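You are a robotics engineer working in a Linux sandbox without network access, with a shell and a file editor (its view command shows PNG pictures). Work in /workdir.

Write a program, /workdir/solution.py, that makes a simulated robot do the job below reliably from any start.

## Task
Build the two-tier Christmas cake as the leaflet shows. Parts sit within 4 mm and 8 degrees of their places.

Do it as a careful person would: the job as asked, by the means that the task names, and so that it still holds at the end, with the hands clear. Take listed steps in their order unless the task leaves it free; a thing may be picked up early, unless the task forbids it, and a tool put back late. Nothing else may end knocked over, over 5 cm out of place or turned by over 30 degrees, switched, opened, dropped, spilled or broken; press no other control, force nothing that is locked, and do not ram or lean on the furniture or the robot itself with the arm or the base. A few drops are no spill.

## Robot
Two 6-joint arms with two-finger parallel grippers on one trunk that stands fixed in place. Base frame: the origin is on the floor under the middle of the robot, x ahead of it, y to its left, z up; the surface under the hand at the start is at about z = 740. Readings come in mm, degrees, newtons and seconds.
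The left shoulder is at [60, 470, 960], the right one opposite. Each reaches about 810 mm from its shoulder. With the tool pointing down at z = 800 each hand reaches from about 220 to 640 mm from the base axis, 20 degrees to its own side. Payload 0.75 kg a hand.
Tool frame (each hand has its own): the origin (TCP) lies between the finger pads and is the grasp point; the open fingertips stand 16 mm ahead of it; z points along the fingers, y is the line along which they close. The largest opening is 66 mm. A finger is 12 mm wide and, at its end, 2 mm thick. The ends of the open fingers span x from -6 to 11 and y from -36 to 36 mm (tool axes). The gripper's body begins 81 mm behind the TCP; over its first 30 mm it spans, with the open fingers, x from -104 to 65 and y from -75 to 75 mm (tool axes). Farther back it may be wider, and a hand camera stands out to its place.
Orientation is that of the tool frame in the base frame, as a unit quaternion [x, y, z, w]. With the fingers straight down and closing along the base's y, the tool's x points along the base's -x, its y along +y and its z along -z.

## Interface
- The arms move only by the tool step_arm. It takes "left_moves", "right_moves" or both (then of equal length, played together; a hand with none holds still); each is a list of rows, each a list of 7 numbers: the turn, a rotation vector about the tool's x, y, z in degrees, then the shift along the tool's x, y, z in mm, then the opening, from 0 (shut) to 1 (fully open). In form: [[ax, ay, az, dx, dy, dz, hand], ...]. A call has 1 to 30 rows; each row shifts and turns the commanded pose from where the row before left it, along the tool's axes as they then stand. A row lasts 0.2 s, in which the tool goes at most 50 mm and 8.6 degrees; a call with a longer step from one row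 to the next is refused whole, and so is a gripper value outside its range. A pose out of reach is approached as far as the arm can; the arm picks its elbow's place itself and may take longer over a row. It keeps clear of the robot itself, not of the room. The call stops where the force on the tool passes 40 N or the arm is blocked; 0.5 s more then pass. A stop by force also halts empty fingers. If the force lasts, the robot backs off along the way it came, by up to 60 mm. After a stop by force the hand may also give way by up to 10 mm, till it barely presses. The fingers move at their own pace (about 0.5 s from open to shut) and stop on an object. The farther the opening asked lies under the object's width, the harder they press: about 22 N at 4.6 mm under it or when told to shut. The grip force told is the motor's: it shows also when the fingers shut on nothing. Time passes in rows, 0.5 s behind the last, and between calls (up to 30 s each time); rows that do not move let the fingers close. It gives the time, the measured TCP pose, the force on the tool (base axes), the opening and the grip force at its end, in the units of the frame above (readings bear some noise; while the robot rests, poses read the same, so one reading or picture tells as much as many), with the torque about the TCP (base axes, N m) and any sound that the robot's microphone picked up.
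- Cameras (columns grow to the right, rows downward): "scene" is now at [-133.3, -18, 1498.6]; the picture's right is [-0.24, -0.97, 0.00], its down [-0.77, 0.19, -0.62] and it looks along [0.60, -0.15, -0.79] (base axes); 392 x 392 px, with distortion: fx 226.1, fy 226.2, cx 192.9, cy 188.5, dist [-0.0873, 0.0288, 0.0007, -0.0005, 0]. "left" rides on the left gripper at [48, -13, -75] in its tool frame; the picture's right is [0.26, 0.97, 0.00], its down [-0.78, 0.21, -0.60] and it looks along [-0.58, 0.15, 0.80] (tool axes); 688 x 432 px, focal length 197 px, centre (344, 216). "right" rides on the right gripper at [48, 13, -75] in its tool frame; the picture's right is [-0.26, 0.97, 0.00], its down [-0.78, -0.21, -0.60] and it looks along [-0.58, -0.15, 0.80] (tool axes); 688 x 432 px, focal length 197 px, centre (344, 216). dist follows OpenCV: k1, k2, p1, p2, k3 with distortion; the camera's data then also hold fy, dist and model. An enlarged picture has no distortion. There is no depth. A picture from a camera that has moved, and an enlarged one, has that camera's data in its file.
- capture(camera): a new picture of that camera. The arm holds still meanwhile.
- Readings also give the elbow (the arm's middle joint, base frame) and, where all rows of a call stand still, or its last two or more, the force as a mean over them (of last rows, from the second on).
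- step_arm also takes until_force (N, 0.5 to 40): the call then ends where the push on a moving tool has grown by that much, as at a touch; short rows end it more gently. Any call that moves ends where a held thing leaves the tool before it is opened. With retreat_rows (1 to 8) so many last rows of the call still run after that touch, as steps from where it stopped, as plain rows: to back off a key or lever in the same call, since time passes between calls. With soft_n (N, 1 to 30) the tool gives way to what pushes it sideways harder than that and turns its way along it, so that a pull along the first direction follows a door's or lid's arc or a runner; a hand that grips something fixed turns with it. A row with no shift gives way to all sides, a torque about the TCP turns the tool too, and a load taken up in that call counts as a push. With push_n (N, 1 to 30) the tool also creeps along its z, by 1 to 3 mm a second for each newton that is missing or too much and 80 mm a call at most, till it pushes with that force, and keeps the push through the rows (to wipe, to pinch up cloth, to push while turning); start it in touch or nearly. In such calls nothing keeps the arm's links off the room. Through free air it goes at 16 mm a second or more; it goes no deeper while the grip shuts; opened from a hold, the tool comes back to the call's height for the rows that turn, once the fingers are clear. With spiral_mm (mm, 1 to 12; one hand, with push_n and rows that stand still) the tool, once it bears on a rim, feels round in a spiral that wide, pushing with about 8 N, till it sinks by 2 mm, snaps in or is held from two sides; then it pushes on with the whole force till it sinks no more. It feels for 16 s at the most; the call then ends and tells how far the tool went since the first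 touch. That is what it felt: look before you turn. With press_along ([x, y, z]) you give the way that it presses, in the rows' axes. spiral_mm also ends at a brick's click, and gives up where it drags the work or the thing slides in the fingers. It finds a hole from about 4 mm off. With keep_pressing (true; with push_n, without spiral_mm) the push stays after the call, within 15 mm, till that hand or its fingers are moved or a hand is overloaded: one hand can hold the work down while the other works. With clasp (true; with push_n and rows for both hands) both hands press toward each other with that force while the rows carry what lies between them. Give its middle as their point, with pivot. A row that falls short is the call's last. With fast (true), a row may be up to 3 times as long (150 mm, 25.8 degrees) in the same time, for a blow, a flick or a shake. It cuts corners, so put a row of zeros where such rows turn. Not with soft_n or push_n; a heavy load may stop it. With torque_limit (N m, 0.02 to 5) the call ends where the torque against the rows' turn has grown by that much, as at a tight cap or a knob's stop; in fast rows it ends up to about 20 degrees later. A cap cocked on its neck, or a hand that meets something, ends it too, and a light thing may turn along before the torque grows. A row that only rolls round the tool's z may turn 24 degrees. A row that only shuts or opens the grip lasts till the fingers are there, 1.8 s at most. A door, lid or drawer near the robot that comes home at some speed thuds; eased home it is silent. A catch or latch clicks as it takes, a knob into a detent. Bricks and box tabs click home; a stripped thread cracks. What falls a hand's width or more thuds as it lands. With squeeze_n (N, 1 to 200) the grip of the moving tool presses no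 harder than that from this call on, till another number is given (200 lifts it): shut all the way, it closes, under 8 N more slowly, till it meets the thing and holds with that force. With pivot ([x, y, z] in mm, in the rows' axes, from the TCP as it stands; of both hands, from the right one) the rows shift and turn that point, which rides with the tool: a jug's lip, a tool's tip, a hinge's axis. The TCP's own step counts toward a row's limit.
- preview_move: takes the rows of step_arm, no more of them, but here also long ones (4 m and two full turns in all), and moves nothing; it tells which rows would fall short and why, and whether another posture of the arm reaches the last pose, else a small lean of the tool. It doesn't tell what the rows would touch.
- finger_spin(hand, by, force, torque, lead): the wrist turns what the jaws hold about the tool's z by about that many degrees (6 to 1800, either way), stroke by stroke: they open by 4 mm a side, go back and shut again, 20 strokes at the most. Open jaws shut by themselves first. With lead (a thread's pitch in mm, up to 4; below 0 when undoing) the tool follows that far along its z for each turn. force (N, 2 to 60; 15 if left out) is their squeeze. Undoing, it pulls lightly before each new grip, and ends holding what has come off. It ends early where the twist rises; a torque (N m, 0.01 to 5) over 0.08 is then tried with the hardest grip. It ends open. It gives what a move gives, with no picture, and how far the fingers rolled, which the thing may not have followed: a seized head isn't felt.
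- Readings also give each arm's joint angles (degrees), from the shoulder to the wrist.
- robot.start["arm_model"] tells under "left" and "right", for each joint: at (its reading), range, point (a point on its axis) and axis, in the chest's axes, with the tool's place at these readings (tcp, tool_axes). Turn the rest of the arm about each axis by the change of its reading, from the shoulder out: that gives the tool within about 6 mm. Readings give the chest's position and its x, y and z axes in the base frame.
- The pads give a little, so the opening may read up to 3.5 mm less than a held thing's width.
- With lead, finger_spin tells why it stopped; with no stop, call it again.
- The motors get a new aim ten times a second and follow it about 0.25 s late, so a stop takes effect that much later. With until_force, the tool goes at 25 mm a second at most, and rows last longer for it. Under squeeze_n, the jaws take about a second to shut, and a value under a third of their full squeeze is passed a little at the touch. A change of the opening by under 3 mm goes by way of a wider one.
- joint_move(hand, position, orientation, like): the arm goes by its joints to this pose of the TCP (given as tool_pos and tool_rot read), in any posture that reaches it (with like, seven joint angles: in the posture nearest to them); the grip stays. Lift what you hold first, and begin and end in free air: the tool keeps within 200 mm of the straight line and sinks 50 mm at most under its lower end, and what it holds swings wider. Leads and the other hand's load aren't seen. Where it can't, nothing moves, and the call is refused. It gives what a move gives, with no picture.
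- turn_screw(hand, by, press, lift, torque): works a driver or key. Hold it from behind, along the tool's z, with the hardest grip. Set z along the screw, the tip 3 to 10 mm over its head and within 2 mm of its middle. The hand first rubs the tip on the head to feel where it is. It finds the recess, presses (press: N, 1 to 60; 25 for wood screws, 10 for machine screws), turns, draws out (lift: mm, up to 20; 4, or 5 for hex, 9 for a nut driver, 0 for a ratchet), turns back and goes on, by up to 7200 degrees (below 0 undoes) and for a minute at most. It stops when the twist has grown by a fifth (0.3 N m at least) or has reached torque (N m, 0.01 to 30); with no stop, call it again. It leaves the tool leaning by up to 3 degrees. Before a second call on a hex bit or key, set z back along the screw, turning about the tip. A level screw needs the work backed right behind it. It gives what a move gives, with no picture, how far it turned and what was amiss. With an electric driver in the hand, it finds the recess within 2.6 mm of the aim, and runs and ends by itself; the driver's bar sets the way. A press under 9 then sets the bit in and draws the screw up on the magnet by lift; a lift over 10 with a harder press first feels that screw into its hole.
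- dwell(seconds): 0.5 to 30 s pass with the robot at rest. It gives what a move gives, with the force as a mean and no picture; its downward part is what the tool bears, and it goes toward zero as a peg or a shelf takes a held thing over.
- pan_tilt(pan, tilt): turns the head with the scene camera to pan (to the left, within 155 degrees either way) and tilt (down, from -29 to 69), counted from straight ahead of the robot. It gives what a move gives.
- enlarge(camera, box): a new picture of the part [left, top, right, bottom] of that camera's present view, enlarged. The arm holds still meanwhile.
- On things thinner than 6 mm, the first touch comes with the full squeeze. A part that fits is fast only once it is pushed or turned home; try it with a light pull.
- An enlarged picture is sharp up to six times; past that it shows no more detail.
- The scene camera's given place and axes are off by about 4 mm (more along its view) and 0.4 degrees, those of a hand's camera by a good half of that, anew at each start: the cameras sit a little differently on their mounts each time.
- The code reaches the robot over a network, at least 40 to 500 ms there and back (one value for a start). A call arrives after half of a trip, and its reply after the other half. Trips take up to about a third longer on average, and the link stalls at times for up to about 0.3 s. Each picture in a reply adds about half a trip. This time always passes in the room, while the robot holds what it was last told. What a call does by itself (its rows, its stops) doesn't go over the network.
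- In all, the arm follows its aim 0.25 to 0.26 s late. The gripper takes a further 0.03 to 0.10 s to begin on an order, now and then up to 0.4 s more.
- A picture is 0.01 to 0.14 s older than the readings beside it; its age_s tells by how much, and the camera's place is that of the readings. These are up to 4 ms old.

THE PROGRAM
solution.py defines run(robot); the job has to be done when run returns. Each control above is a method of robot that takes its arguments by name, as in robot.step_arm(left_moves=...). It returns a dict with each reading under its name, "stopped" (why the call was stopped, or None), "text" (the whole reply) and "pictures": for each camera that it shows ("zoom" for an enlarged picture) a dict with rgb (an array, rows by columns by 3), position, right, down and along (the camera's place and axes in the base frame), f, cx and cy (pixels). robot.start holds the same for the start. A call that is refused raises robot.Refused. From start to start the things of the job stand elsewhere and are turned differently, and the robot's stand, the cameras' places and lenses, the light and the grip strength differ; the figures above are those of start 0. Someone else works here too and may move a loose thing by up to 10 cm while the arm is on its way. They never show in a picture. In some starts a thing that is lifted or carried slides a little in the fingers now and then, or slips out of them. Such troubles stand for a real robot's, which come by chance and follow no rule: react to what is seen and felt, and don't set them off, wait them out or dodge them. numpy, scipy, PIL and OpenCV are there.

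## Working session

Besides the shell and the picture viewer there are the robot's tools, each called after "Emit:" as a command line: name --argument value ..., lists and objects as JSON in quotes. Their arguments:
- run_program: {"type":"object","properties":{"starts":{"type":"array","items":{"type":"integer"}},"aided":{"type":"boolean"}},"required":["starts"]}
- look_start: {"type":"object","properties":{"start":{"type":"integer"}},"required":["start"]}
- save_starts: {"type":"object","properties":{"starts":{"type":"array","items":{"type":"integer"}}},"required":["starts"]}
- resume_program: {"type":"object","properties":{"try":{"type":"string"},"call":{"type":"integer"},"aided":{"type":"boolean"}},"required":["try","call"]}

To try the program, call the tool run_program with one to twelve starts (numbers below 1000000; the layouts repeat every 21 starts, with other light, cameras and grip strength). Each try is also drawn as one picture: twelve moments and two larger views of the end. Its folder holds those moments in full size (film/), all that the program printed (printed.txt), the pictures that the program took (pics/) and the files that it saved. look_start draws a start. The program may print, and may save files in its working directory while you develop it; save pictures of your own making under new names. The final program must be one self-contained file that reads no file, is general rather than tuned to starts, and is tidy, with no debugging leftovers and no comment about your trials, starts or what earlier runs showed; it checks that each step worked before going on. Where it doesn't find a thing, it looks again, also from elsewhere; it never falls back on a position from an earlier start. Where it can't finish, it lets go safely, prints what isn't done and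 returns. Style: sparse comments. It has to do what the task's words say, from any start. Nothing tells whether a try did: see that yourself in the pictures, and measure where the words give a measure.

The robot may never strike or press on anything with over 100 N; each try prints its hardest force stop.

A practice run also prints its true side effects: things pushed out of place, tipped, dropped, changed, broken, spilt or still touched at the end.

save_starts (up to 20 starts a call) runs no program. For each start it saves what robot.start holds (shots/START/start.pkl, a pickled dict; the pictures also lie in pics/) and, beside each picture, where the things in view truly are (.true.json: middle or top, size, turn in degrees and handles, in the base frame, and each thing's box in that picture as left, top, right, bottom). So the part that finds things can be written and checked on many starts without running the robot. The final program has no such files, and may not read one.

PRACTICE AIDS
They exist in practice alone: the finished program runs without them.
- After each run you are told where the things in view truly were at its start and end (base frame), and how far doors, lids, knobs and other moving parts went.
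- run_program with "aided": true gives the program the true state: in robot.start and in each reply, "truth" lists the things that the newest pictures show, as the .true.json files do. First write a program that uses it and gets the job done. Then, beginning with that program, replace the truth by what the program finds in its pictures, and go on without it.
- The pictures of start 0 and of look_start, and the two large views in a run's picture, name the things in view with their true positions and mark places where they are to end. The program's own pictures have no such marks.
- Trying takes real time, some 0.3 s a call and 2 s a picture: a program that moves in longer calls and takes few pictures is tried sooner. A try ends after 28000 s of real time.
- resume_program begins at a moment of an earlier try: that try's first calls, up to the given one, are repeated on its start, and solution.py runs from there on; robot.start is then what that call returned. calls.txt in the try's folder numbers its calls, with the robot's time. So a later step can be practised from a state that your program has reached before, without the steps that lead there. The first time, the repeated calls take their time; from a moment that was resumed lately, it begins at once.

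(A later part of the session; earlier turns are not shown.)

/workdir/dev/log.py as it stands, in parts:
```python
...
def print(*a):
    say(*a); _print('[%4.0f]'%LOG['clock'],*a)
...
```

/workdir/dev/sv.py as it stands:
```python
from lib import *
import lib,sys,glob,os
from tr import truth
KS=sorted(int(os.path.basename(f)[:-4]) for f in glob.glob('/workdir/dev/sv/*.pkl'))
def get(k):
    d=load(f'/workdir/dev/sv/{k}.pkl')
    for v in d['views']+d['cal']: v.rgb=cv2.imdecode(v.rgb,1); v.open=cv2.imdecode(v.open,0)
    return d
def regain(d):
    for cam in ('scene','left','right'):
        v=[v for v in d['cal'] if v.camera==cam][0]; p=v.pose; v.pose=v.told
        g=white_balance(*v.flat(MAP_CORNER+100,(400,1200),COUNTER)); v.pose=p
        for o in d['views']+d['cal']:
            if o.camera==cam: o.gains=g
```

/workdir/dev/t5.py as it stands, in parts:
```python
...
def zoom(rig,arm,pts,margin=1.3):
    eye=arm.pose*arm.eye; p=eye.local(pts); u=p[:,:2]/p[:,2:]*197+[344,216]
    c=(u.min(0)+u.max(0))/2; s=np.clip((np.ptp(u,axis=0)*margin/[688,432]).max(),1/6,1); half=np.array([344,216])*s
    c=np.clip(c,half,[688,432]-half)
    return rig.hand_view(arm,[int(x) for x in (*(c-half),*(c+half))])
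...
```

```bash
cd /workdir; cat src/[a-z]_*.py | cmp - solution.py && echo "solution = src build"; ls runs | tail -3; ls dev/sv | tr '\n' ' '; cat dev/w5.py | head -30
```

```text
solution = src build
032_start118
032_start120
032_start121
100.pkl 101.pkl 102.pkl 103.pkl 104.pkl 105.pkl 106.pkl 107.pkl 108.pkl 109.pkl 110.pkl 111.pkl 22.pkl 23.pkl 24.pkl 26.pkl 27.pkl 28.pkl 29.pkl 30.pkl 31.pkl 32.pkl 33.pkl 35.pkl 36.pkl 37.pkl 38.pkl 39.pkl 40.pkl 41.pkl 42.pkl 43.pkl 45.pkl 46.pkl 47.pkl 48.pkl 49.pkl 52.pkl 54.pkl 56.pkl 58.pkl 59.pkl 61.pkl 62.pkl 68.pkl 69.pkl 76.pkl 97.pkl from sv import *
Q=[];F=[]
_q=World.quality
def quality(s,part,band,views,met):
    q=_q(s,part,band,views,met); Q.append((q,part,met,[v.camera[0] for v in views])); return q
World.quality=quality
_fp=lib.fit_pose
def fit_pose(shape,*a,**k):
    r=_fp(shape,*a,**k)
    if shape.marks: F.append((shape,agreement(r[1]),r[0]))
    return r
lib.fit_pose=fit_pose
def test(k):
    d=get(k); regain(d); views=d['views']; Q.clear(); F.clear()
    w=World(); t=time.time(); w.find_boards(views)
    for s in (LARGE_CAKE,PLATE,SMALL_CAKE): w.find_disc(s,views)
    for s in (DOWEL,CANDLE,FIR,PILLAR): w.find_parts(s,views,4,2)
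    T=truth(k); off=w.of(LARGE_CAKE)[0].middle-T[0]['centre']; line=f'{k:3d} B{len(w.boards)} N{len(w.parts)} {time.time()-t:.0f}s D'
    for s in (LARGE_CAKE,PLATE,SMALL_CAKE): line+=' %.2f'%max([q for a,q,_ in F if a is s],default=0)
    for s in (DOWEL,CANDLE,FIR,PILLAR):
        qs=[(q,p) for q,p,_,_ in Q if p.shape is s and p in w.parts]
        line+=' | %s %.2f'%(s.name[0],min([q for q,_ in qs],default=0))
        for q,p in qs:
            e=min(size_of(t['centre']+off-p.middle) for t in T if s.name in t['name'])
            if e>7 and s is not CANDLE: line+='(e%.0f t%.0f %s)'%(e,p.tilt,p.middle.round())
        rej=[q for q,p,_,_ in Q if p.shape is s and p not in w.parts and not any(p.overlaps(o) for o in w.parts)]
        if rej and max(rej)>.25: line+=' rej%.2f'%max(rej)
    print(line.replace('0.','.'),flush=True); dump(f'sv_w{k}.pkl',dict(world=w))
if __name__=='__main__':
    ks=KS[int(sys.argv[1][1])::2] if sys.argv[1][0]=='h' else map(int,sys.argv[1].split(','))
```

```bash
cd /workdir; cp solution.py final_v3.py; cd dev; timeout 200 python w5.py 36,104,108 2>&1 | cut -c1-200
```

```text
 36 B2 N19 56s D .88 .98 .95 | d .61 rej.43 | c .72 | f .82 rej.29 | p .71 rej.32
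104 B2 N19 8s D .91 .94 .93 | d .69 | c .83 | f .85 | p .80
108 B2 N19 8s D .90 .97 .97 | d .72 | c .86 | f .79 | p .78 rej.26
```

Emit:
run_program --starts '[124,125,126,127,128,129,130,131,132,134,136,141]'

```text
start 124: the program ran to its end; ended at 1964 s after 1156 calls; force stops 0; side effects: none; picture: runs/034_start124/film.png
truly, at the start (base frame, mm): large iced cake middle [517.0, -108.0, 778.0], turned -93.0 degrees; cake dowel middle [550.0, 208.0, 807.0], turned -90.0 degrees; cake pillar middle [615.0, 137.0, 765.0], turned 139.0 degrees; sugar fir middle [288.0, 247.0, 762.0], turned 169.0 degrees; cake candle middle [338.0, 208.0, 776.0], turned -90.0 degrees; cake dowel middle [550.0, 156.0, 807.0], turned -90.0 degrees; cake pillar middle [426.0, 170.0, 783.0], turned 147.0 degrees; sugar fir middle [586.0, 187.0, 780.0], turned -74.0 degrees; cake candle middle [338.0, 156.0, 776.0], turned -90.0 degrees; cake dowel middle [550.0, 104.0, 807.0], turned -90.0 degrees; cake pillar middle [274.0, 8.0, 752.0], turned 113.0 degrees; sugar fir middle [276.0, 144.0, 762.0], turned -35.0 degrees; cake candle middle [340.0, 106.0, 776.0], turned -90.0 degrees; cake dowel middle [550.0, 52.0, 807.0], turned -90.0 degrees; cake pillar middle [536.0, 291.0, 765.0], turned -124.0 degrees; sugar fir middle [281.0, 84.0, 762.0], turned -97.0 degrees
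truly, at the end (base frame, mm): large iced cake middle [517.0, -108.0, 778.0], turned -93.0 degrees; cake pillar middle [473.0, -147.0, 841.0], turned 83.0 degrees; sugar fir middle [478.0, -65.0, 893.0], turned -165.0 degrees; cake candle middle [497.0, -126.0, 936.0], turned -109.0 degrees; cake pillar middle [477.0, -65.0, 841.0], turned -3.0 degrees; sugar fir middle [559.0, -70.0, 893.0], turned -61.0 degrees; cake candle middle [499.0, -89.0, 936.0], turned -75.0 degrees; sugar fir middle [473.0, -149.0, 893.0], turned -42.0 degrees; cake candle middle [536.0, -91.0, 936.0], turned -138.0 degrees; sugar fir middle [556.0, -152.0, 893.0], turned 3.0 degrees; cake candle middle [534.0, -128.0, 936.0], turned -78.0 degrees; tier plate middle [515.0, -109.0, 878.0], turned 87.0 degrees; small iced cake middle [516.0, -109.0, 896.0], turned -3.0 degrees; plate board middle [453.0, -430.0, 749.0], turned -78.0 degrees; little fruit cake middle [573.0, 693.0, 783.0], turned -13.0 degrees; apple juice pipette middle [548.0, 380.0, 777.0], turned -90.0 degrees
the cake is built

start 125: the program ran to its end; ended at 1992 s after 1276 calls; force stops 0; side effects: none; picture: runs/034_start125/film.png
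truly, at the start (base frame, mm): large iced cake middle [517.0, -157.0, 778.0], turned -93.0 degrees; cake dowel middle [550.0, 158.0, 807.0], turned -90.0 degrees; cake pillar middle [638.0, 118.0, 765.0], turned -42.0 degrees; sugar fir middle [405.0, 117.0, 780.0], turned -94.0 degrees; cake candle middle [338.0, 158.0, 776.0], turned -90.0 degrees; cake dowel middle [550.0, 106.0, 807.0], turned -90.0 degrees; cake pillar middle [491.0, 167.0, 783.0], turned 92.0 degrees; sugar fir middle [435.0, 227.0, 762.0], turned -79.0 degrees; cake candle middle [338.0, 106.0, 776.0], turned -90.0 degrees; cake dowel middle [550.0, 54.0, 807.0], turned -90.0 degrees; cake pillar middle [272.0, 40.0, 765.0], turned 58.0 degrees; sugar fir middle [627.0, 205.0, 762.0], turned 142.0 degrees; cake candle middle [340.0, 56.0, 776.0], turned -90.0 degrees; cake dowel middle [550.0, 2.0, 807.0], turned -90.0 degrees; cake pillar middle [293.0, 208.0, 765.0], turned 90.0 degrees; sugar fir middle [494.0, 41.0, 780.0], turned 52.0 degrees
truly, at the end (base frame, mm): large iced cake middle [516.0, -156.0, 778.0], turned -93.0 degrees; cake pillar middle [476.0, -113.0, 841.0], turned -90.0 degrees; sugar fir middle [558.0, -117.0, 893.0], turned 89.0 degrees; cake candle middle [497.0, -174.0, 936.0], turned -65.0 degrees; sugar fir middle [476.0, -113.0, 893.0], turned 168.0 degrees; cake candle middle [499.0, -137.0, 936.0], turned -36.0 degrees; cake pillar middle [555.0, -200.0, 841.0], turned 42.0 degrees; sugar fir middle [473.0, -196.0, 893.0], turned -75.0 degrees; cake candle middle [533.0, -175.0, 936.0], turned -127.0 degrees; cake pillar middle [472.0, -195.0, 841.0], turned 114.0 degrees; sugar fir middle [555.0, -200.0, 893.0], turned 104.0 degrees; cake candle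 middle [535.0, -140.0, 936.0], turned -67.0 degrees; tier plate middle [515.0, -157.0, 878.0], turned 177.0 degrees; small iced cake middle [516.0, -156.0, 896.0], turned -3.0 degrees; plate board middle [463.0, -444.0, 749.0], turned -74.0 degrees; little fruit cake middle [573.0, 643.0, 783.0], turned -13.0 degrees
trying again: the left arm cannot reach a place
trying again: the left arm cannot reach a place
the cake is built

start 126: the program ran to its end; ended at 2169 s after 1254 calls; force stops 0; side effects: none; picture: runs/034_start126/film.png
truly, at the start (base frame, mm): large iced cake middle [486.0, -165.0, 778.0], turned -93.0 degrees; cake dowel middle [550.0, 158.0, 807.0], turned -90.0 degrees; cake pillar middle [633.0, 94.0, 765.0], turned -99.0 degrees; sugar fir middle [269.0, 214.0, 762.0], turned 161.0 degrees; cake candle middle [338.0, 158.0, 776.0], turned -90.0 degrees; cake dowel middle [550.0, 106.0, 807.0], turned -90.0 degrees; cake pillar middle [359.0, 238.0, 752.0], turned -10.0 degrees; sugar fir middle [511.0, 239.0, 748.0], turned 45.0 degrees; cake candle middle [338.0, 106.0, 776.0], turned -90.0 degrees; cake dowel middle [550.0, 54.0, 807.0], turned -90.0 degrees; cake pillar middle [620.0, 178.0, 765.0], turned 33.0 degrees; sugar fir middle [598.0, 224.0, 762.0], turned -168.0 degrees; cake candle middle [340.0, 56.0, 776.0], turned -90.0 degrees; cake dowel middle [550.0, 2.0, 807.0], turned -90.0 degrees; cake pillar middle [491.0, 95.0, 783.0], turned -172.0 degrees; sugar fir middle [557.0, 215.0, 762.0], turned -169.0 degrees
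truly, at the end (base frame, mm): large iced cake middle [486.0, -165.0, 778.0], turned -93.0 degrees; cake candle middle [468.0, -183.0, 936.0], turned -69.0 degrees; cake pillar middle [448.0, -122.0, 841.0], turned 175.0 degrees; sugar fir middle [441.0, -204.0, 893.0], turned 150.0 degrees; cake candle middle [469.0, -146.0, 936.0], turned -70.0 degrees; cake pillar middle [442.0, -204.0, 841.0], turned 104.0 degrees; sugar fir middle [526.0, -208.0, 893.0], turned 135.0 degrees; cake candle middle [505.0, -184.0, 936.0], turned -128.0 degrees; sugar fir middle [447.0, -121.0, 893.0], turned 173.0 degrees; cake candle middle [506.0, -147.0, 936.0], turned -78.0 degrees; tier plate middle [487.0, -165.0, 878.0], turned 176.0 degrees; small iced cake middle [487.0, -165.0, 896.0], turned -3.0 degrees; plate board middle [479.0, -458.0, 749.0], turned -86.0 degrees; little fruit cake middle [573.0, 643.0, 783.0], turned -13.0 degrees; little fruit cake middle [573.0, 727.0, 783.0], turned -90.0 degrees
the cake is built

start 127: the program ran to its end; ended at 1845 s after 1243 calls; force stops 0; side effects: none; picture: runs/034_start127/film.png
truly, at the start (base frame, mm): large iced cake middle [547.0, -105.0, 778.0], turned -92.0 degrees; cake dowel middle [600.0, 208.0, 807.0], turned -90.0 degrees; cake pillar middle [334.0, 61.0, 765.0], turned 116.0 degrees; sugar fir middle [516.0, 299.0, 762.0], turned 133.0 degrees; cake candle middle [388.0, 208.0, 776.0], turned -90.0 degrees; cake dowel middle [600.0, 156.0, 807.0], turned -90.0 degrees; cake pillar middle [379.0, 302.0, 765.0], turned -134.0 degrees; sugar fir middle [319.0, 223.0, 762.0], turned 77.0 degrees; cake candle middle [388.0, 156.0, 776.0], turned -90.0 degrees; cake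 dowel middle [600.0, 104.0, 807.0], turned -90.0 degrees; cake pillar middle [485.0, 211.0, 783.0], turned -20.0 degrees; sugar fir middle [661.0, 241.0, 762.0], turned -50.0 degrees; cake candle middle [390.0, 106.0, 776.0], turned -90.0 degrees; cake dowel middle [600.0, 52.0, 807.0], turned -90.0 degrees; cake pillar middle [550.0, 95.0, 783.0], turned 5.0 degrees; sugar fir middle [320.0, 136.0, 762.0], turned 107.0 degrees
truly, at the end (base frame, mm): large iced cake middle [547.0, -105.0, 778.0], turned -92.0 degrees; sugar fir middle [509.0, -61.0, 893.0], turned 20.0 degrees; cake candle middle [526.0, -120.0, 936.0], turned 25.0 degrees; cake pillar middle [504.0, -144.0, 841.0], turned -43.0 degrees; sugar fir middle [586.0, -147.0, 893.0], turned -11.0 degrees; cake candle middle [529.0, -84.0, 936.0], turned -90.0 degrees; sugar fir middle [503.0, -143.0, 893.0], turned 13.0 degrees; cake candle middle [564.0, -122.0, 936.0], turned -120.0 degrees; cake pillar middle [509.0, -62.0, 841.0], turned 18.0 degrees; sugar fir middle [590.0, -66.0, 893.0], turned 88.0 degrees; cake candle middle [566.0, -86.0, 936.0], turned -79.0 degrees; tier plate middle [547.0, -104.0, 878.0], turned 176.0 degrees; small iced cake middle [546.0, -103.0, 896.0], turned 87.0 degrees; plate board middle [514.0, -423.0, 749.0], turned -95.0 degrees; little fruit cake middle [623.0, 693.0, 783.0], turned -13.0 degrees
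trying again: a pillar is not where it was
the cake is built

start 128: the program ran to its end; ended at 1992 s after 1353 calls; force stops 0; side effects: none; picture: runs/034_start128/film.png
truly, at the start (base frame, mm): large iced cake middle [545.0, -164.0, 778.0], turned -84.0 degrees; cake dowel middle [600.0, 158.0, 807.0], turned -90.0 degrees; cake pillar middle [616.0, 234.0, 765.0], turned -55.0 degrees; sugar fir middle [421.0, 234.0, 762.0], turned -62.0 degrees; cake candle middle [388.0, 158.0, 776.0], turned -90.0 degrees; cake dowel middle [600.0, 106.0, 807.0], turned -90.0 degrees; cake pillar middle [521.0, 144.0, 783.0], turned -54.0 degrees; sugar fir middle [356.0, 244.0, 762.0], turned 147.0 degrees; cake candle middle [388.0, 106.0, 776.0], turned -90.0 degrees; cake dowel middle [600.0, 54.0, 807.0], turned -90.0 degrees; cake pillar middle [674.0, 198.0, 765.0], turned -26.0 degrees; sugar fir middle [473.0, 249.0, 762.0], turned 80.0 degrees; cake candle middle [390.0, 56.0, 776.0], turned -90.0 degrees; cake dowel middle [600.0, 2.0, 807.0], turned -90.0 degrees; cake pillar middle [440.0, 109.0, 783.0], turned -60.0 degrees; sugar fir middle [397.0, -98.0, 762.0], turned 100.0 degrees
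truly, at the end (base frame, mm): large iced cake middle [545.0, -164.0, 778.0], turned -84.0 degrees; cake pillar middle [500.0, -127.0, 841.0], turned -119.0 degrees; sugar fir middle [501.0, -127.0, 893.0], turned 16.0 degrees; cake candle middle [528.0, -184.0, 936.0], turned -131.0 degrees; sugar fir middle [507.0, -208.0, 893.0], turned 158.0 degrees; cake candle middle [524.0, -147.0, 936.0], turned -146.0 degrees; cake pillar middle [507.0, -209.0, 841.0], turned 152.0 degrees; cake candle middle [561.0, -144.0, 936.0], turned -180.0 degrees; cake candle middle [564.0, -180.0, 936.0], turned -59.0 degrees; tier plate middle [544.0, -164.0, 878.0], turned -85.0 degrees; small iced cake middle [544.0, -164.0, 896.0], turned 95.0 degrees; plate board middle [466.0, -427.0, 749.0], turned -86.0 degrees; little fruit cake middle [623.0, 643.0, 783.0], turned -13.0 degrees; little fruit cake middle [623.0, 727.0, 783.0], turned -90.0 degrees
trying again: a pillar is not where it was
trying again: the fir cannot be made out in the fingers
the cake is built

start 129: the program ran to its end; ended at 2029 s after 1327 calls; force stops 0; side effects: none; picture: runs/034_start129/film.png
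truly, at the start (base frame, mm): large iced cake middle [579.0, -210.0, 778.0], turned -90.0 degrees; cake dowel middle [600.0, 108.0, 807.0], turned -90.0 degrees; cake pillar middle [677.0, 160.0, 765.0], turned -35.0 degrees; sugar fir middle [400.0, 183.0, 762.0], turned 163.0 degrees; cake candle middle [388.0, 108.0, 776.0], turned -90.0 degrees; cake dowel middle [600.0, 56.0, 807.0], turned -90.0 degrees; cake pillar middle [508.0, -2.0, 783.0], turned 88.0 degrees; sugar fir middle [447.0, -2.0, 780.0], turned 92.0 degrees; cake candle middle [388.0, 56.0, 776.0], turned -90.0 degrees; cake dowel middle [600.0, 4.0, 807.0], turned -90.0 degrees; cake pillar middle [374.0, -106.0, 765.0], turned -114.0 degrees; sugar fir middle [533.0, 164.0, 762.0], turned -24.0 degrees; cake candle middle [390.0, 6.0, 776.0], turned -90.0 degrees; cake dowel middle [600.0, -48.0, 807.0], turned -90.0 degrees; cake pillar middle [537.0, 207.0, 765.0], turned -4.0 degrees; sugar fir middle [312.0, 7.0, 762.0], turned 108.0 degrees
truly, at the end (base frame, mm): large iced cake middle [579.0, -209.0, 778.0], turned -90.0 degrees; cake pillar middle [538.0, -251.0, 841.0], turned -119.0 degrees; sugar fir middle [539.0, -168.0, 893.0], turned 78.0 degrees; cake candle middle [563.0, -228.0, 936.0], turned -66.0 degrees; cake pillar middle [619.0, -251.0, 841.0], turned 52.0 degrees; sugar fir middle [622.0, -168.0, 893.0], turned 139.0 degrees; cake candle middle [600.0, -192.0, 936.0], turned -104.0 degrees; sugar fir middle [540.0, -251.0, 893.0], turned 64.0 degrees; cake candle middle [562.0, -191.0, 936.0], turned -115.0 degrees; cake pillar middle [538.0, -169.0, 841.0], turned 150.0 degrees; sugar fir middle [621.0, -250.0, 893.0], turned 92.0 degrees; cake candle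 middle [599.0, -229.0, 936.0], turned -44.0 degrees; tier plate middle [580.0, -210.0, 878.0], turned 0.0 degrees; small iced cake middle [581.0, -210.0, 896.0], turned 180.0 degrees; plate board middle [525.0, -540.0, 749.0], turned -96.0 degrees; little fruit cake middle [623.0, 593.0, 783.0], turned -13.0 degrees
trying again: a pillar is not where it was
the cake is built

start 130: the program ran to its end; ended at 1817 s after 1265 calls; force stops 0; side effects: none; picture: runs/034_start130/film.png
truly, at the start (base frame, mm): large iced cake middle [566.0, -272.0, 778.0], turned -95.0 degrees; cake dowel middle [600.0, 58.0, 807.0], turned -90.0 degrees; cake pillar middle [412.0, 114.0, 765.0], turned -157.0 degrees; sugar fir middle [329.0, 13.0, 762.0], turned -71.0 degrees; cake candle middle [388.0, 58.0, 776.0], turned -90.0 degrees; cake dowel middle [600.0, 6.0, 807.0], turned -90.0 degrees; cake pillar middle [551.0, 34.0, 783.0], turned -101.0 degrees; sugar fir middle [317.0, 59.0, 762.0], turned 72.0 degrees; cake candle middle [388.0, 6.0, 776.0], turned -90.0 degrees; cake dowel middle [600.0, -46.0, 807.0], turned -90.0 degrees; cake pillar middle [327.0, -102.0, 765.0], turned 95.0 degrees; sugar fir middle [601.0, 142.0, 762.0], turned -60.0 degrees; cake candle middle [390.0, -44.0, 776.0], turned -90.0 degrees; cake dowel middle [600.0, -98.0, 807.0], turned -90.0 degrees; cake pillar middle [634.0, -31.0, 783.0], turned -168.0 degrees; sugar fir middle [456.0, 113.0, 762.0], turned -83.0 degrees
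truly, at the end (base frame, mm): large iced cake middle [566.0, -272.0, 778.0], turned -95.0 degrees; cake pillar middle [522.0, -309.0, 841.0], turned -174.0 degrees; sugar fir middle [611.0, -235.0, 893.0], turned 168.0 degrees; cake candle middle [550.0, -253.0, 936.0], turned -61.0 degrees; cake pillar middle [604.0, -317.0, 841.0], turned -89.0 degrees; sugar fir middle [604.0, -317.0, 893.0], turned 110.0 degrees; cake candle middle [583.0, -293.0, 936.0], turned -53.0 degrees; sugar fir middle [522.0, -309.0, 893.0], turned -62.0 degrees; cake candle middle [545.0, -289.0, 936.0], turned -131.0 degrees; cake pillar middle [529.0, -227.0, 841.0], turned 102.0 degrees; sugar fir middle [529.0, -227.0, 893.0], turned 115.0 degrees; cake candle middle [586.0, -256.0, 936.0], turned -82.0 degrees; tier plate middle [567.0, -271.0, 878.0], turned -6.0 degrees; small iced cake middle [566.0, -272.0, 896.0], turned 173.0 degrees; plate board middle [516.0, -573.0, 749.0], turned -78.0 degrees; little fruit cake middle [623.0, 627.0, 783.0], turned -90.0 degrees
trying again: a fir is not where it was
the cake is built

start 131: the program ran to its end; ended at 2082 s after 1111 calls; force stops 0; side effects: none; picture: runs/034_start131/film.png
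truly, at the start (base frame, mm): large iced cake middle [569.0, -209.0, 778.0], turned -94.0 degrees; cake dowel middle [600.0, 108.0, 807.0], turned -90.0 degrees; cake pillar middle [396.0, -115.0, 765.0], turned 84.0 degrees; sugar fir middle [405.0, 194.0, 748.0], turned -140.0 degrees; cake candle middle [388.0, 108.0, 776.0], turned -90.0 degrees; cake dowel middle [600.0, 56.0, 807.0], turned -90.0 degrees; cake pillar middle [555.0, -30.0, 783.0], turned -124.0 degrees; sugar fir middle [532.0, 178.0, 762.0], turned -93.0 degrees; cake candle middle [388.0, 56.0, 776.0], turned -90.0 degrees; cake dowel middle [600.0, 4.0, 807.0], turned -90.0 degrees; cake pillar middle [339.0, 151.0, 765.0], turned 145.0 degrees; sugar fir middle [584.0, 161.0, 762.0], turned 106.0 degrees; cake candle middle [390.0, 6.0, 776.0], turned -90.0 degrees; cake dowel middle [600.0, -48.0, 807.0], turned -90.0 degrees; cake pillar middle [446.0, -30.0, 783.0], turned -166.0 degrees; sugar fir middle [314.0, 21.0, 762.0], turned 45.0 degrees
truly, at the end (base frame, mm): large iced cake middle [569.0, -209.0, 778.0], turned -94.0 degrees; cake pillar middle [530.0, -165.0, 841.0], turned 25.0 degrees; sugar fir middle [526.0, -247.0, 893.0], turned -93.0 degrees; cake candle middle [547.0, -226.0, 936.0], turned -56.0 degrees; cake pillar middle [607.0, -252.0, 841.0], turned -82.0 degrees; sugar fir middle [608.0, -253.0, 893.0], turned -54.0 degrees; cake candle middle [551.0, -190.0, 936.0], turned -50.0 degrees; cake pillar middle [525.0, -247.0, 841.0], turned -157.0 degrees; sugar fir middle [531.0, -165.0, 893.0], turned 15.0 degrees; cake candle middle [584.0, -228.0, 936.0], turned -131.0 degrees; sugar fir middle [612.0, -171.0, 893.0], turned 95.0 degrees; cake candle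 middle [587.0, -193.0, 936.0], turned -71.0 degrees; tier plate middle [568.0, -209.0, 878.0], turned -94.0 degrees; small iced cake middle [568.0, -209.0, 896.0], turned -94.0 degrees; plate board middle [467.0, -481.0, 749.0], turned -94.0 degrees; little fruit cake middle [623.0, 593.0, 783.0], turned -13.0 degrees
the cake is built

start 132: the program ran to its end; ended at 1809 s after 1288 calls; force stops 0; side effects: none; picture: runs/034_start132/film.png
truly, at the start (base frame, mm): large iced cake middle [553.0, -226.0, 778.0], turned -95.0 degrees; cake dowel middle [600.0, 108.0, 807.0], turned -90.0 degrees; cake pillar middle [506.0, 205.0, 765.0], turned -132.0 degrees; sugar fir middle [317.0, 37.0, 762.0], turned -25.0 degrees; cake candle middle [388.0, 108.0, 776.0], turned -90.0 degrees; cake dowel middle [600.0, 56.0, 807.0], turned -90.0 degrees; cake pillar middle [622.0, 186.0, 765.0], turned -106.0 degrees; sugar fir middle [330.0, 167.0, 762.0], turned -143.0 degrees; cake candle middle [388.0, 56.0, 776.0], turned -90.0 degrees; cake dowel middle [600.0, 4.0, 807.0], turned -90.0 degrees; cake pillar middle [438.0, 0.0, 783.0], turned -89.0 degrees; sugar fir middle [416.0, 171.0, 762.0], turned -91.0 degrees; cake candle middle [390.0, 6.0, 776.0], turned -90.0 degrees; cake dowel middle [600.0, -48.0, 807.0], turned -90.0 degrees; cake pillar middle [472.0, 100.0, 783.0], turned -143.0 degrees; sugar fir middle [659.0, -50.0, 762.0], turned 18.0 degrees
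truly, at the end (base frame, mm): large iced cake middle [553.0, -226.0, 778.0], turned -95.0 degrees; cake pillar middle [516.0, -181.0, 841.0], turned -83.0 degrees; sugar fir middle [597.0, -189.0, 893.0], turned -76.0 degrees; cake candle middle [533.0, -241.0, 936.0], turned -58.0 degrees; cake pillar middle [509.0, -264.0, 841.0], turned -149.0 degrees; sugar fir middle [591.0, -271.0, 893.0], turned -95.0 degrees; cake candle middle [569.0, -245.0, 936.0], turned -49.0 degrees; sugar fir middle [516.0, -182.0, 893.0], turned 159.0 degrees; cake candle middle [572.0, -209.0, 936.0], turned -130.0 degrees; sugar fir middle [507.0, -263.0, 893.0], turned 45.0 degrees; cake candle middle [536.0, -205.0, 936.0], turned -103.0 degrees; tier plate middle [554.0, -226.0, 878.0], turned -95.0 degrees; small iced cake middle [553.0, -225.0, 896.0], turned -96.0 degrees; plate board middle [482.0, -488.0, 749.0], turned -85.0 degrees; little fruit cake middle [623.0, 593.0, 783.0], turned -13.0 degrees; little fruit cake middle [623.0, 677.0, 783.0], turned -90.0 degrees
trying again: a pillar is not where it was
the cake is built

start 134: the program ran to its end; ended at 1707 s after 1276 calls; force stops 0; side effects: none; picture: runs/034_start134/film.png
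truly, at the start (base frame, mm): large iced cake middle [563.0, -217.0, 778.0], turned -95.0 degrees; cake dowel middle [600.0, 108.0, 807.0], turned -90.0 degrees; cake pillar middle [342.0, 180.0, 765.0], turned 12.0 degrees; sugar fir middle [317.0, -132.0, 762.0], turned 124.0 degrees; cake candle middle [388.0, 108.0, 776.0], turned -90.0 degrees; cake dowel middle [600.0, 56.0, 807.0], turned -90.0 degrees; cake pillar middle [660.0, 85.0, 765.0], turned 65.0 degrees; sugar fir middle [601.0, 165.0, 762.0], turned -24.0 degrees; cake candle middle [388.0, 56.0, 776.0], turned -90.0 degrees; cake dowel middle [600.0, 4.0, 807.0], turned -90.0 degrees; cake pillar middle [311.0, -48.0, 765.0], turned 153.0 degrees; sugar fir middle [472.0, 107.0, 780.0], turned -138.0 degrees; cake candle middle [390.0, 6.0, 776.0], turned -90.0 degrees; cake dowel middle [600.0, -48.0, 807.0], turned -90.0 degrees; cake pillar middle [328.0, 64.0, 765.0], turned 107.0 degrees; sugar fir middle [651.0, 171.0, 762.0], turned 146.0 degrees
truly, at the end (base frame, mm): large iced cake middle [563.0, -217.0, 778.0], turned -95.0 degrees; sugar fir middle [608.0, -180.0, 893.0], turned 54.0 degrees; cake candle middle [544.0, -233.0, 936.0], turned -59.0 degrees; cake pillar middle [518.0, -255.0, 841.0], turned -8.0 degrees; sugar fir middle [527.0, -173.0, 893.0], turned -77.0 degrees; cake candle middle [585.0, -201.0, 936.0], turned -51.0 degrees; cake pillar middle [526.0, -173.0, 841.0], turned -20.0 degrees; sugar fir middle [601.0, -262.0, 893.0], turned -98.0 degrees; cake candle middle [549.0, -196.0, 936.0], turned -130.0 degrees; sugar fir middle [520.0, -254.0, 893.0], turned 172.0 degrees; cake candle middle [581.0, -238.0, 936.0], turned -72.0 degrees; tier plate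 middle [564.0, -217.0, 878.0], turned 175.0 degrees; small iced cake middle [565.0, -217.0, 896.0], turned 82.0 degrees; plate board middle [483.0, -477.0, 749.0], turned -97.0 degrees; little fruit cake middle [623.0, 593.0, 783.0], turned -13.0 degrees; little fruit cake middle [623.0, 677.0, 783.0], turned -90.0 degrees
the cake is built

start 136: the program ran to its end; ended at 1964 s after 1282 calls; force stops 0; side effects: none; picture: runs/034_start136/film.png
truly, at the start (base frame, mm): large iced cake middle [565.0, -67.0, 778.0], turned -88.0 degrees; cake dowel middle [600.0, 258.0, 807.0], turned -90.0 degrees; cake pillar middle [535.0, 144.0, 783.0], turned -174.0 degrees; sugar fir middle [311.0, 280.0, 762.0], turned 65.0 degrees; cake candle middle [388.0, 258.0, 776.0], turned -90.0 degrees; cake dowel middle [600.0, 206.0, 807.0], turned -90.0 degrees; cake pillar middle [630.0, 337.0, 765.0], turned 46.0 degrees; sugar fir middle [428.0, 173.0, 780.0], turned -123.0 degrees; cake candle middle [388.0, 206.0, 776.0], turned -90.0 degrees; cake dowel middle [600.0, 154.0, 807.0], turned -90.0 degrees; cake pillar middle [344.0, 30.0, 765.0], turned 116.0 degrees; sugar fir middle [540.0, 325.0, 762.0], turned 174.0 degrees; cake candle middle [390.0, 156.0, 776.0], turned -90.0 degrees; cake dowel middle [600.0, 102.0, 807.0], turned -90.0 degrees; cake pillar middle [678.0, 141.0, 765.0], turned -77.0 degrees; sugar fir middle [317.0, 221.0, 762.0], turned -11.0 degrees
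truly, at the end (base frame, mm): large iced cake middle [564.0, -67.0, 778.0], turned -89.0 degrees; sugar fir middle [524.0, -110.0, 893.0], turned 108.0 degrees; cake candle middle [545.0, -86.0, 936.0], turned 35.0 degrees; cake pillar middle [521.0, -26.0, 841.0], turned -28.0 degrees; sugar fir middle [602.0, -25.0, 893.0], turned 87.0 degrees; cake candle middle [544.0, -50.0, 936.0], turned -172.0 degrees; sugar fir middle [520.0, -27.0, 893.0], turned -109.0 degrees; cake candle middle [582.0, -86.0, 936.0], turned -151.0 degrees; cake pillar middle [523.0, -109.0, 841.0], turned -57.0 degrees; sugar fir middle [605.0, -107.0, 893.0], turned 2.0 degrees; cake candle middle [581.0, -50.0, 936.0], turned -111.0 degrees; tier plate middle [562.0, -67.0, 878.0], turned -178.0 degrees; small iced cake middle [563.0, -68.0, 896.0], turned -90.0 degrees; plate board middle [494.0, -332.0, 749.0], turned -84.0 degrees; little fruit cake middle [623.0, 743.0, 783.0], turned -13.0 degrees
trying again: a tier plate is not where it was
trying again: the left arm stopped: stopped in row 4 (left hand): the held thing left the tool; the commanded pose is now the measured one
trying again: the fir is not in the fingers
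the cake is built

start 141: the program ran to its end; ended at 1742 s after 1268 calls; force stops 0; side effects: none; picture: runs/034_start141/film.png
truly, at the start (base frame, mm): large iced cake middle [516.0, -112.0, 778.0], turned -83.0 degrees; cake dowel middle [550.0, 208.0, 807.0], turned -90.0 degrees; cake pillar middle [321.0, 280.0, 765.0], turned -102.0 degrees; sugar fir middle [259.0, 147.0, 748.0], turned -38.0 degrees; cake candle middle [338.0, 208.0, 776.0], turned -90.0 degrees; cake dowel middle [550.0, 156.0, 807.0], turned -90.0 degrees; cake pillar middle [428.0, 206.0, 783.0], turned -114.0 degrees; sugar fir middle [460.0, 263.0, 762.0], turned -3.0 degrees; cake candle middle [338.0, 156.0, 776.0], turned -90.0 degrees; cake dowel middle [550.0, 104.0, 807.0], turned -90.0 degrees; cake pillar middle [384.0, 122.0, 783.0], turned 47.0 degrees; sugar fir middle [293.0, -45.0, 762.0], turned 149.0 degrees; cake candle middle [340.0, 106.0, 776.0], turned -90.0 degrees; cake dowel middle [550.0, 52.0, 807.0], turned -90.0 degrees; cake pillar middle [480.0, 52.0, 783.0], turned -90.0 degrees; sugar fir middle [514.0, 170.0, 780.0], turned -98.0 degrees
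truly, at the end (base frame, mm): large iced cake middle [516.0, -112.0, 778.0], turned -83.0 degrees; cake pillar middle [480.0, -158.0, 841.0], turned -69.0 degrees; sugar fir middle [481.0, -158.0, 893.0], turned 82.0 degrees; cake candle middle [502.0, -133.0, 936.0], turned -160.0 degrees; cake pillar middle [470.0, -76.0, 841.0], turned 174.0 degrees; sugar fir middle [470.0, -77.0, 893.0], turned -140.0 degrees; cake candle middle [497.0, -96.0, 936.0], turned -154.0 degrees; sugar fir middle [562.0, -148.0, 893.0], turned 139.0 degrees; cake candle middle [538.0, -127.0, 936.0], turned -138.0 degrees; sugar fir middle [552.0, -66.0, 893.0], turned 142.0 degrees; cake candle middle [533.0, -92.0, 936.0], turned -138.0 degrees; tier plate middle [516.0, -112.0, 878.0], turned 8.0 degrees; small iced cake middle [518.0, -112.0, 896.0], turned 7.0 degrees; plate board middle [472.0, -398.0, 749.0], turned -82.0 degrees; little fruit cake middle [573.0, 693.0, 783.0], turned -13.0 degrees; little fruit cake middle [573.0, 777.0, 783.0], turned -90.0 degrees
trying again: a pillar is not where it was
trying again: the left arm cannot reach a place
the cake is built
```

```bash
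cd /workdir; cmp solution.py final_v3.py && cmp solution.py runs/034_start124/solution.py && echo same; cat dev/err.py; python dev/err.py <<'E'
124 517 -108 -93|515 -109 87|516 -109 -3|473 -147 478 -65 497 -126 477 -65 559 -70 499 -89 473 -149 536 -91 556 -152 534 -128
125 516 -156 -93|515 -157 177|516 -156 -3|476 -113 558 -117 497 -174 476 -113 499 -137 555 -200 473 -196 533 -175 472 -195 555 -200 535 -140
126 486 -165 -93|487 -165 176|487 -165 -3|468 -183 448 -122 441 -204 469 -146 442 -204 526 -208 505 -184 447 -121 506 -147
127 547 -105 -92|547 -104 176|546 -103 87|509 -61 526 -120 504 -144 586 -147 529 -84 503 -143 564 -122 509 -62 590 -66 566 -86
128 545 -164 -84|544 -164 -85|544 -164 95|500 -127 501 -127 528 -184 507 -208 524 -147 507 -209 561 -144 564 -180
129 579 -209 -90|580 -210 0|581 -210 180|538 -251 539 -168 563 -228 619 -251 622 -168 600 -192 540 -251 562 -191 538 -169 621 -250 599 -229
130 566 -272 -95|567 -271 -6|566 -272 173|522 -309 611 -235 550 -253 604 -317 604 -317 583 -293 522 -309 545 -289 529 -227 529 -227 586 -256
131 569 -209 -94|568 -209 -94|568 -209 -94|530 -165 526 -247 547 -226 607 -252 608 -253 551 -190 525 -247 531 -165 584 -228 612 -171 587 -193
132 553 -226 -95|554 -226 -95|553 -225 -96|516 -181 597 -189 533 -241 509 -264 591 -271 569 -245 516 -182 572 -209 507 -263 536 -205
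134 563 -217 -95|564 -217 175|565 -217 82|608 -180 544 -233 518 -255 527 -173 585 -201 526 -173 601 -262 549 -196 520 -254 581 -238
136 564 -67 -89|562 -67 -178|563 -68 -90|524 -110 545 -86 521 -26 602 -25 544 -50 520 -27 582 -86 523 -109 605 -107 581 -50
141 516 -112 -83|516 -112 8|518 -112 7|480 -158 481 -158 502 -133 470 -76 470 -77 497 -96 562 -148 538 -127 552 -66 533 -92
E
python - <<'P'
from PIL import Image
import glob
im=Image.open('/workdir/runs/034_start128/film.png'); print(im.size)
print(sorted(glob.glob('/workdir/runs/034_start128/film/*')))
P
```

```text
same
"""lines: start cx cy yaw | plate x y yaw | small x y yaw | x y of the other parts"""
import sys,numpy as np
for l in sys.stdin:
    a=[np.array(x.split(),float) for x in l.split('|')]; k,c,yaw=a[0][0],a[0][1:3],a[0][3]
    tw=lambda y:(y-yaw+45)%90-45
    P=a[3].reshape(-1,2)-c; ang=np.radians(yaw+45+90*np.arange(4)); U=np.c_[np.cos(ang),np.sin(ang)]
    e=lambda r:max(np.linalg.norm(U*r-p,axis=1).min() for p in P if abs(np.linalg.norm(p)-r)<15)
    print('%d plate %.1f mm %.0f deg, small %.1f mm %.0f deg, pillars/firs <= %.1f, candles <= %.1f'%(k,np.linalg.norm(a[1][:2]-c),tw(a[1][2]),np.linalg.norm(a[2][:2]-c),tw(a[2][2]),e(58),e(26)))
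124 plate 2.2 mm 0 deg, small 1.4 mm 0 deg, pillars/firs <= 2.4, candles <= 0.9
125 plate 1.4 mm 0 deg, small 0.0 mm 0 deg, pillars/firs <= 1.2, candles <= 1.4
126 plate 1.0 mm -1 deg, small 1.0 mm 0 deg, pillars/firs <= 1.9, candles <= 1.6
127 plate 1.0 mm -2 deg, small 2.2 mm -1 deg, pillars/firs <= 2.2, candles <= 3.4
128 plate 1.0 mm -1 deg, small 1.0 mm -1 deg, pillars/firs <= 1.8, candles <= 1.3
129 plate 1.4 mm 0 deg, small 2.2 mm 0 deg, pillars/firs <= 2.2, candles <= 3.0
130 plate 1.4 mm -1 deg, small 0.0 mm -2 deg, pillars/firs <= 0.9, candles <= 1.2
131 plate 1.0 mm 0 deg, small 1.0 mm 0 deg, pillars/firs <= 1.0, candles <= 2.4
132 plate 1.0 mm 0 deg, small 1.0 mm -1 deg, pillars/firs <= 1.6, candles <= 1.7
134 plate 1.0 mm 0 deg, small 2.0 mm -3 deg, pillars/firs <= 1.5, candles <= 2.9
136 plate 2.0 mm 1 deg, small 1.4 mm -1 deg, pillars/firs <= 2.3, candles <= 2.0
141 plate 0.0 mm 1 deg, small 2.0 mm 0 deg, pillars/firs <= 0.8, candles <= 2.1
(1280, 1000)
['/workdir/runs/034_start128/film/00_0s.png', '/workdir/runs/034_start128/film/01_41s.png', '/workdir/runs/034_start128/film/02_106s.png', '/workdir/runs/034_start128/film/03_178s.png', '/workdir/runs/034_start128/film/04_283s.png', '/workdir/runs/034_start128/film/05_439s.png', '/workdir/runs/034_start128/film/06_721s.png', '/workdir/runs/034_start128/film/07_900s.png', '/workdir/runs/034_start128/film/08_1115s.png', '/workdir/runs/034_start128/film/09_1372s.png', '/workdir/runs/034_start128/film/10_1690s.png', '/workdir/runs/034_start128/film/11_1992s.png']
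```

View /workdir/runs/034_start128/film.png

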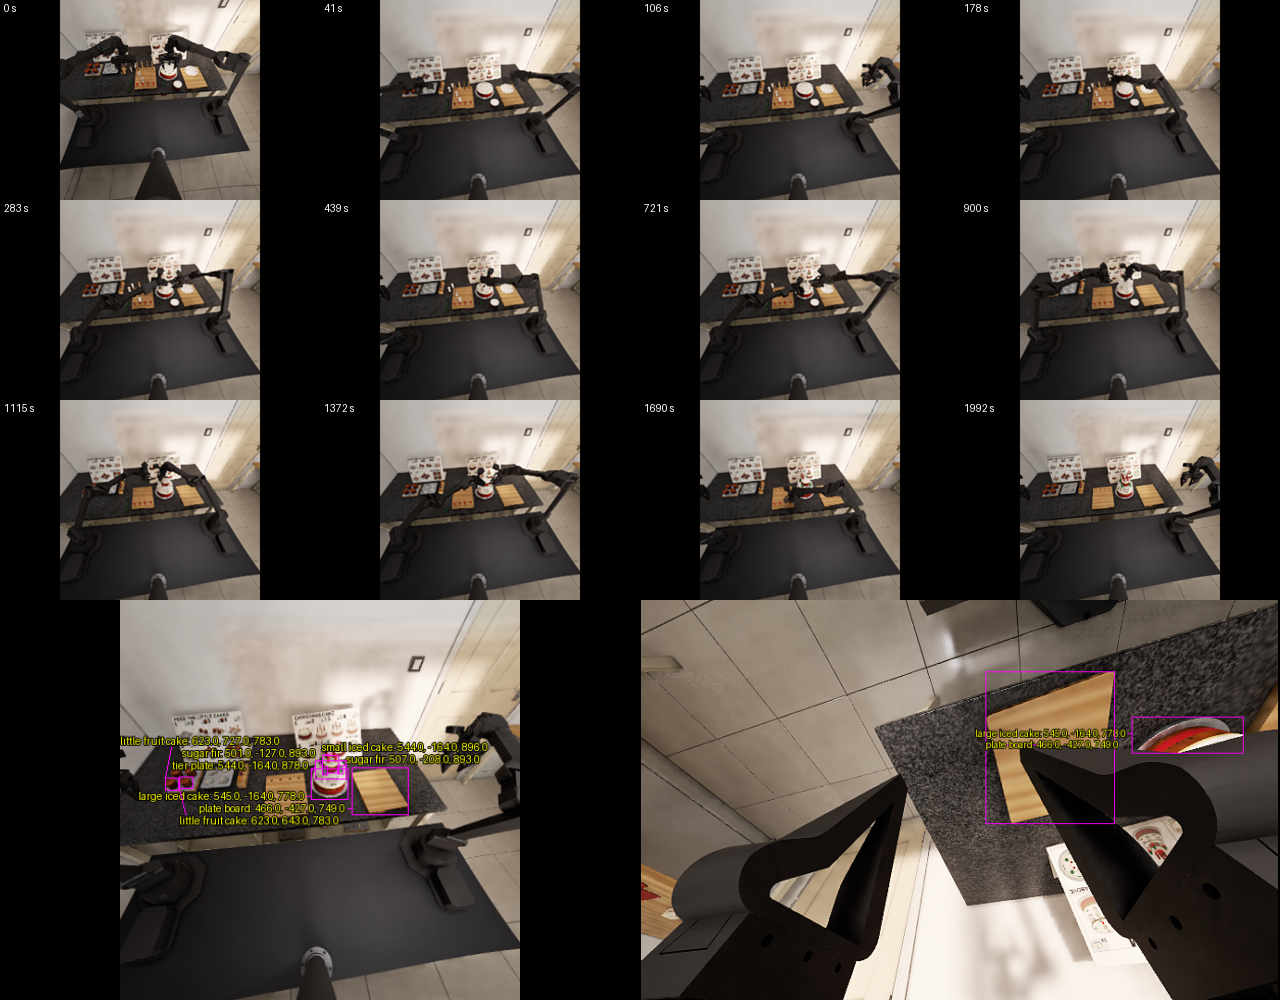

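```bash
cd /workdir; python - <<'P'
import glob,os,json,cv2,numpy as np
def last(k,n=3):
    fs=sorted(glob.glob(f'runs/034_start{k}/pics/*zoom.png'),key=lambda f:int(os.path.basename(f).split('_')[0]))
    return fs[-n:]
def tile(f,k,h):
    im=cv2.imread(f); im=cv2.resize(im,(int(im.shape[1]*h/im.shape[0]),h),interpolation=cv2.INTER_AREA); cv2.putText(im,str(k),(3,16),0,0.6,(0,255,255),2); return im
ks=[124,125,126,127,128,129,130,131,132,134,136,141]
ims=[tile(last(k)[-1],k,320) for k in ks]
cv2.imwrite('pics/end_heads.png',np.vstack([np.hstack(ims[i:i+4]) for i in range(0,12,4)]))
rows=[np.hstack([tile(f,k,380) for f in last(k)[:2]]) for k in (126,128)]
W=max(r.shape[1] for r in rows)
cv2.imwrite('pics/end_hands.png',np.vstack([cv2.copyMakeBorder(r,0,0,0,W-r.shape[1],0) for r in rows]))
P
```

```text
(no output)
```

View /workdir/pics/end_heads.png

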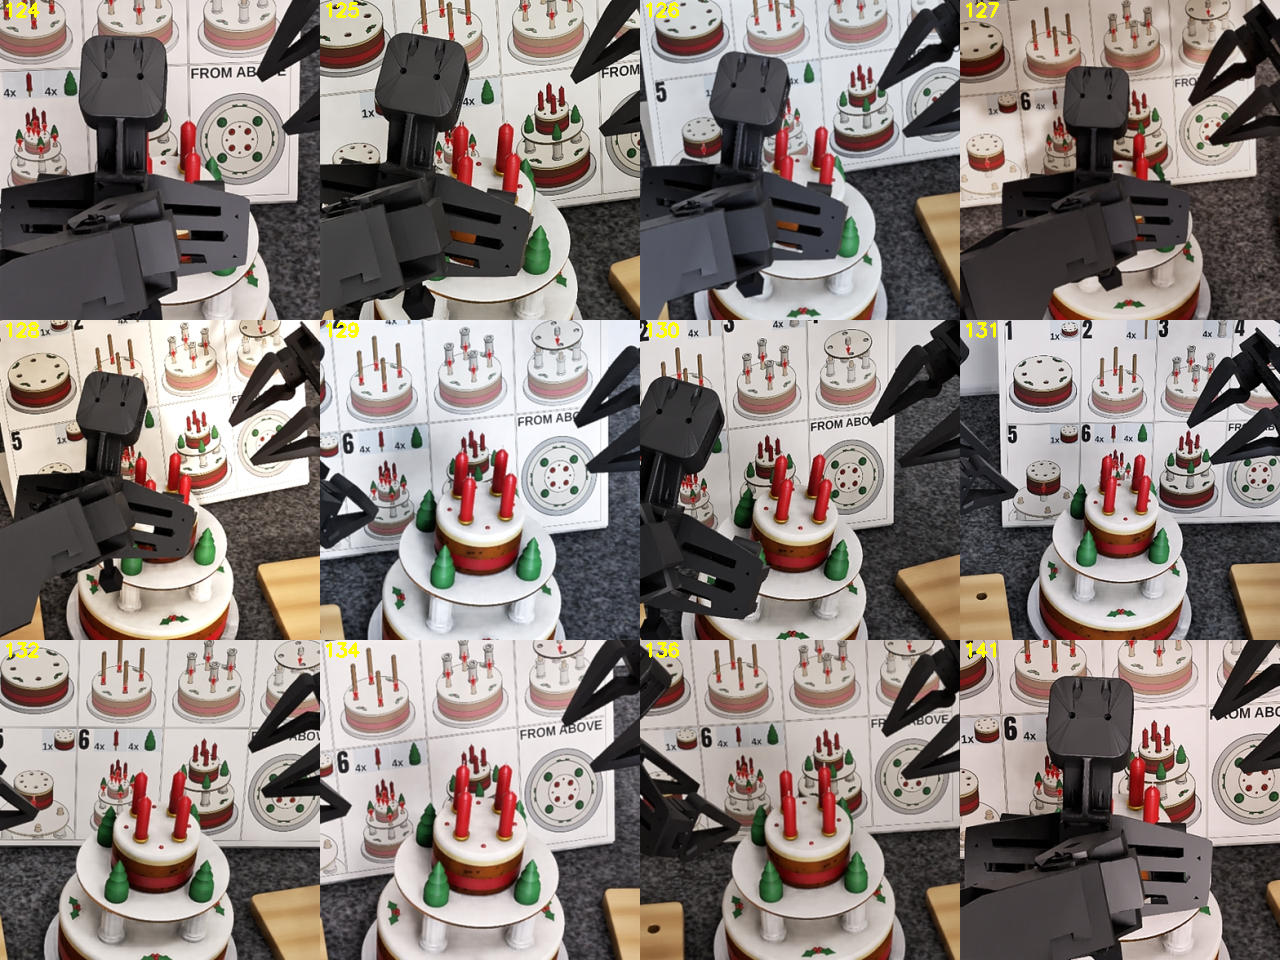

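View /workdir/pics/end_hands.png

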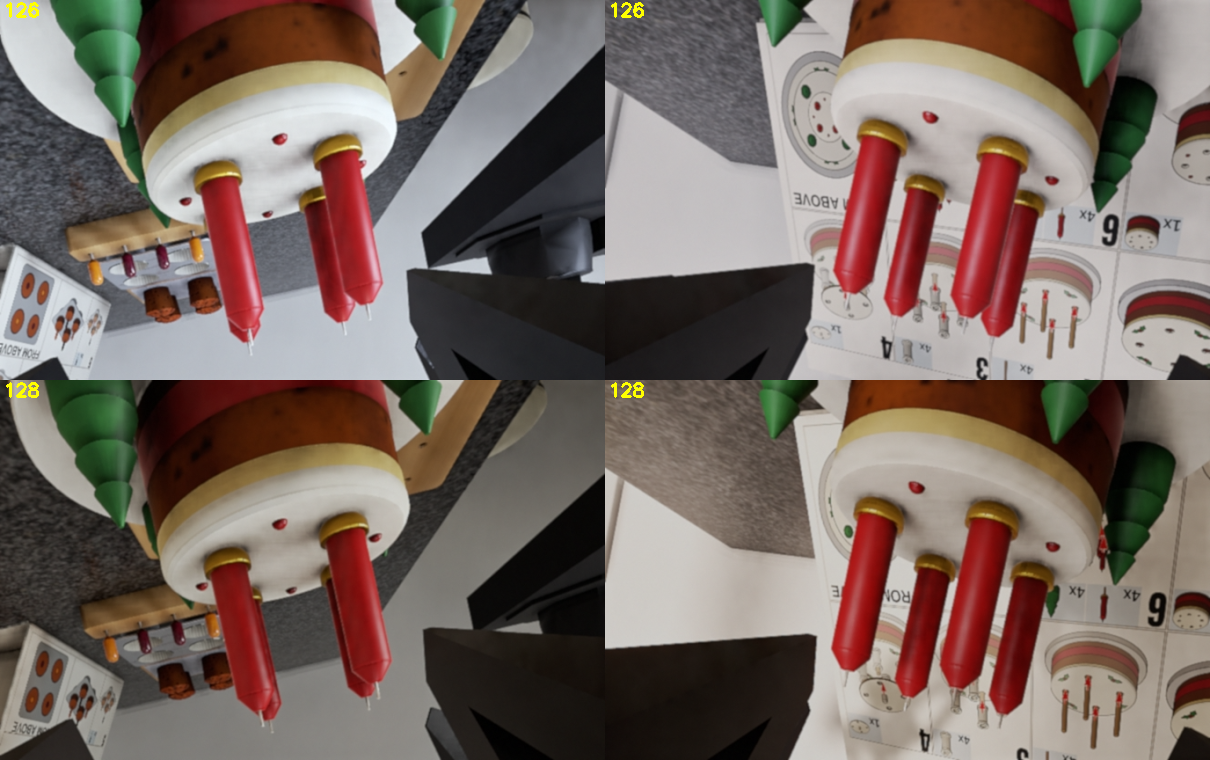

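Emit:
save_starts --starts '[126,128]'

```text
shots/126: start.pkl, pics/000_scene.true.json, pics/000_right.true.json, pics/000_left.true.json
shots/128: start.pkl, pics/000_scene.true.json, pics/000_right.true.json, pics/000_left.true.json
```

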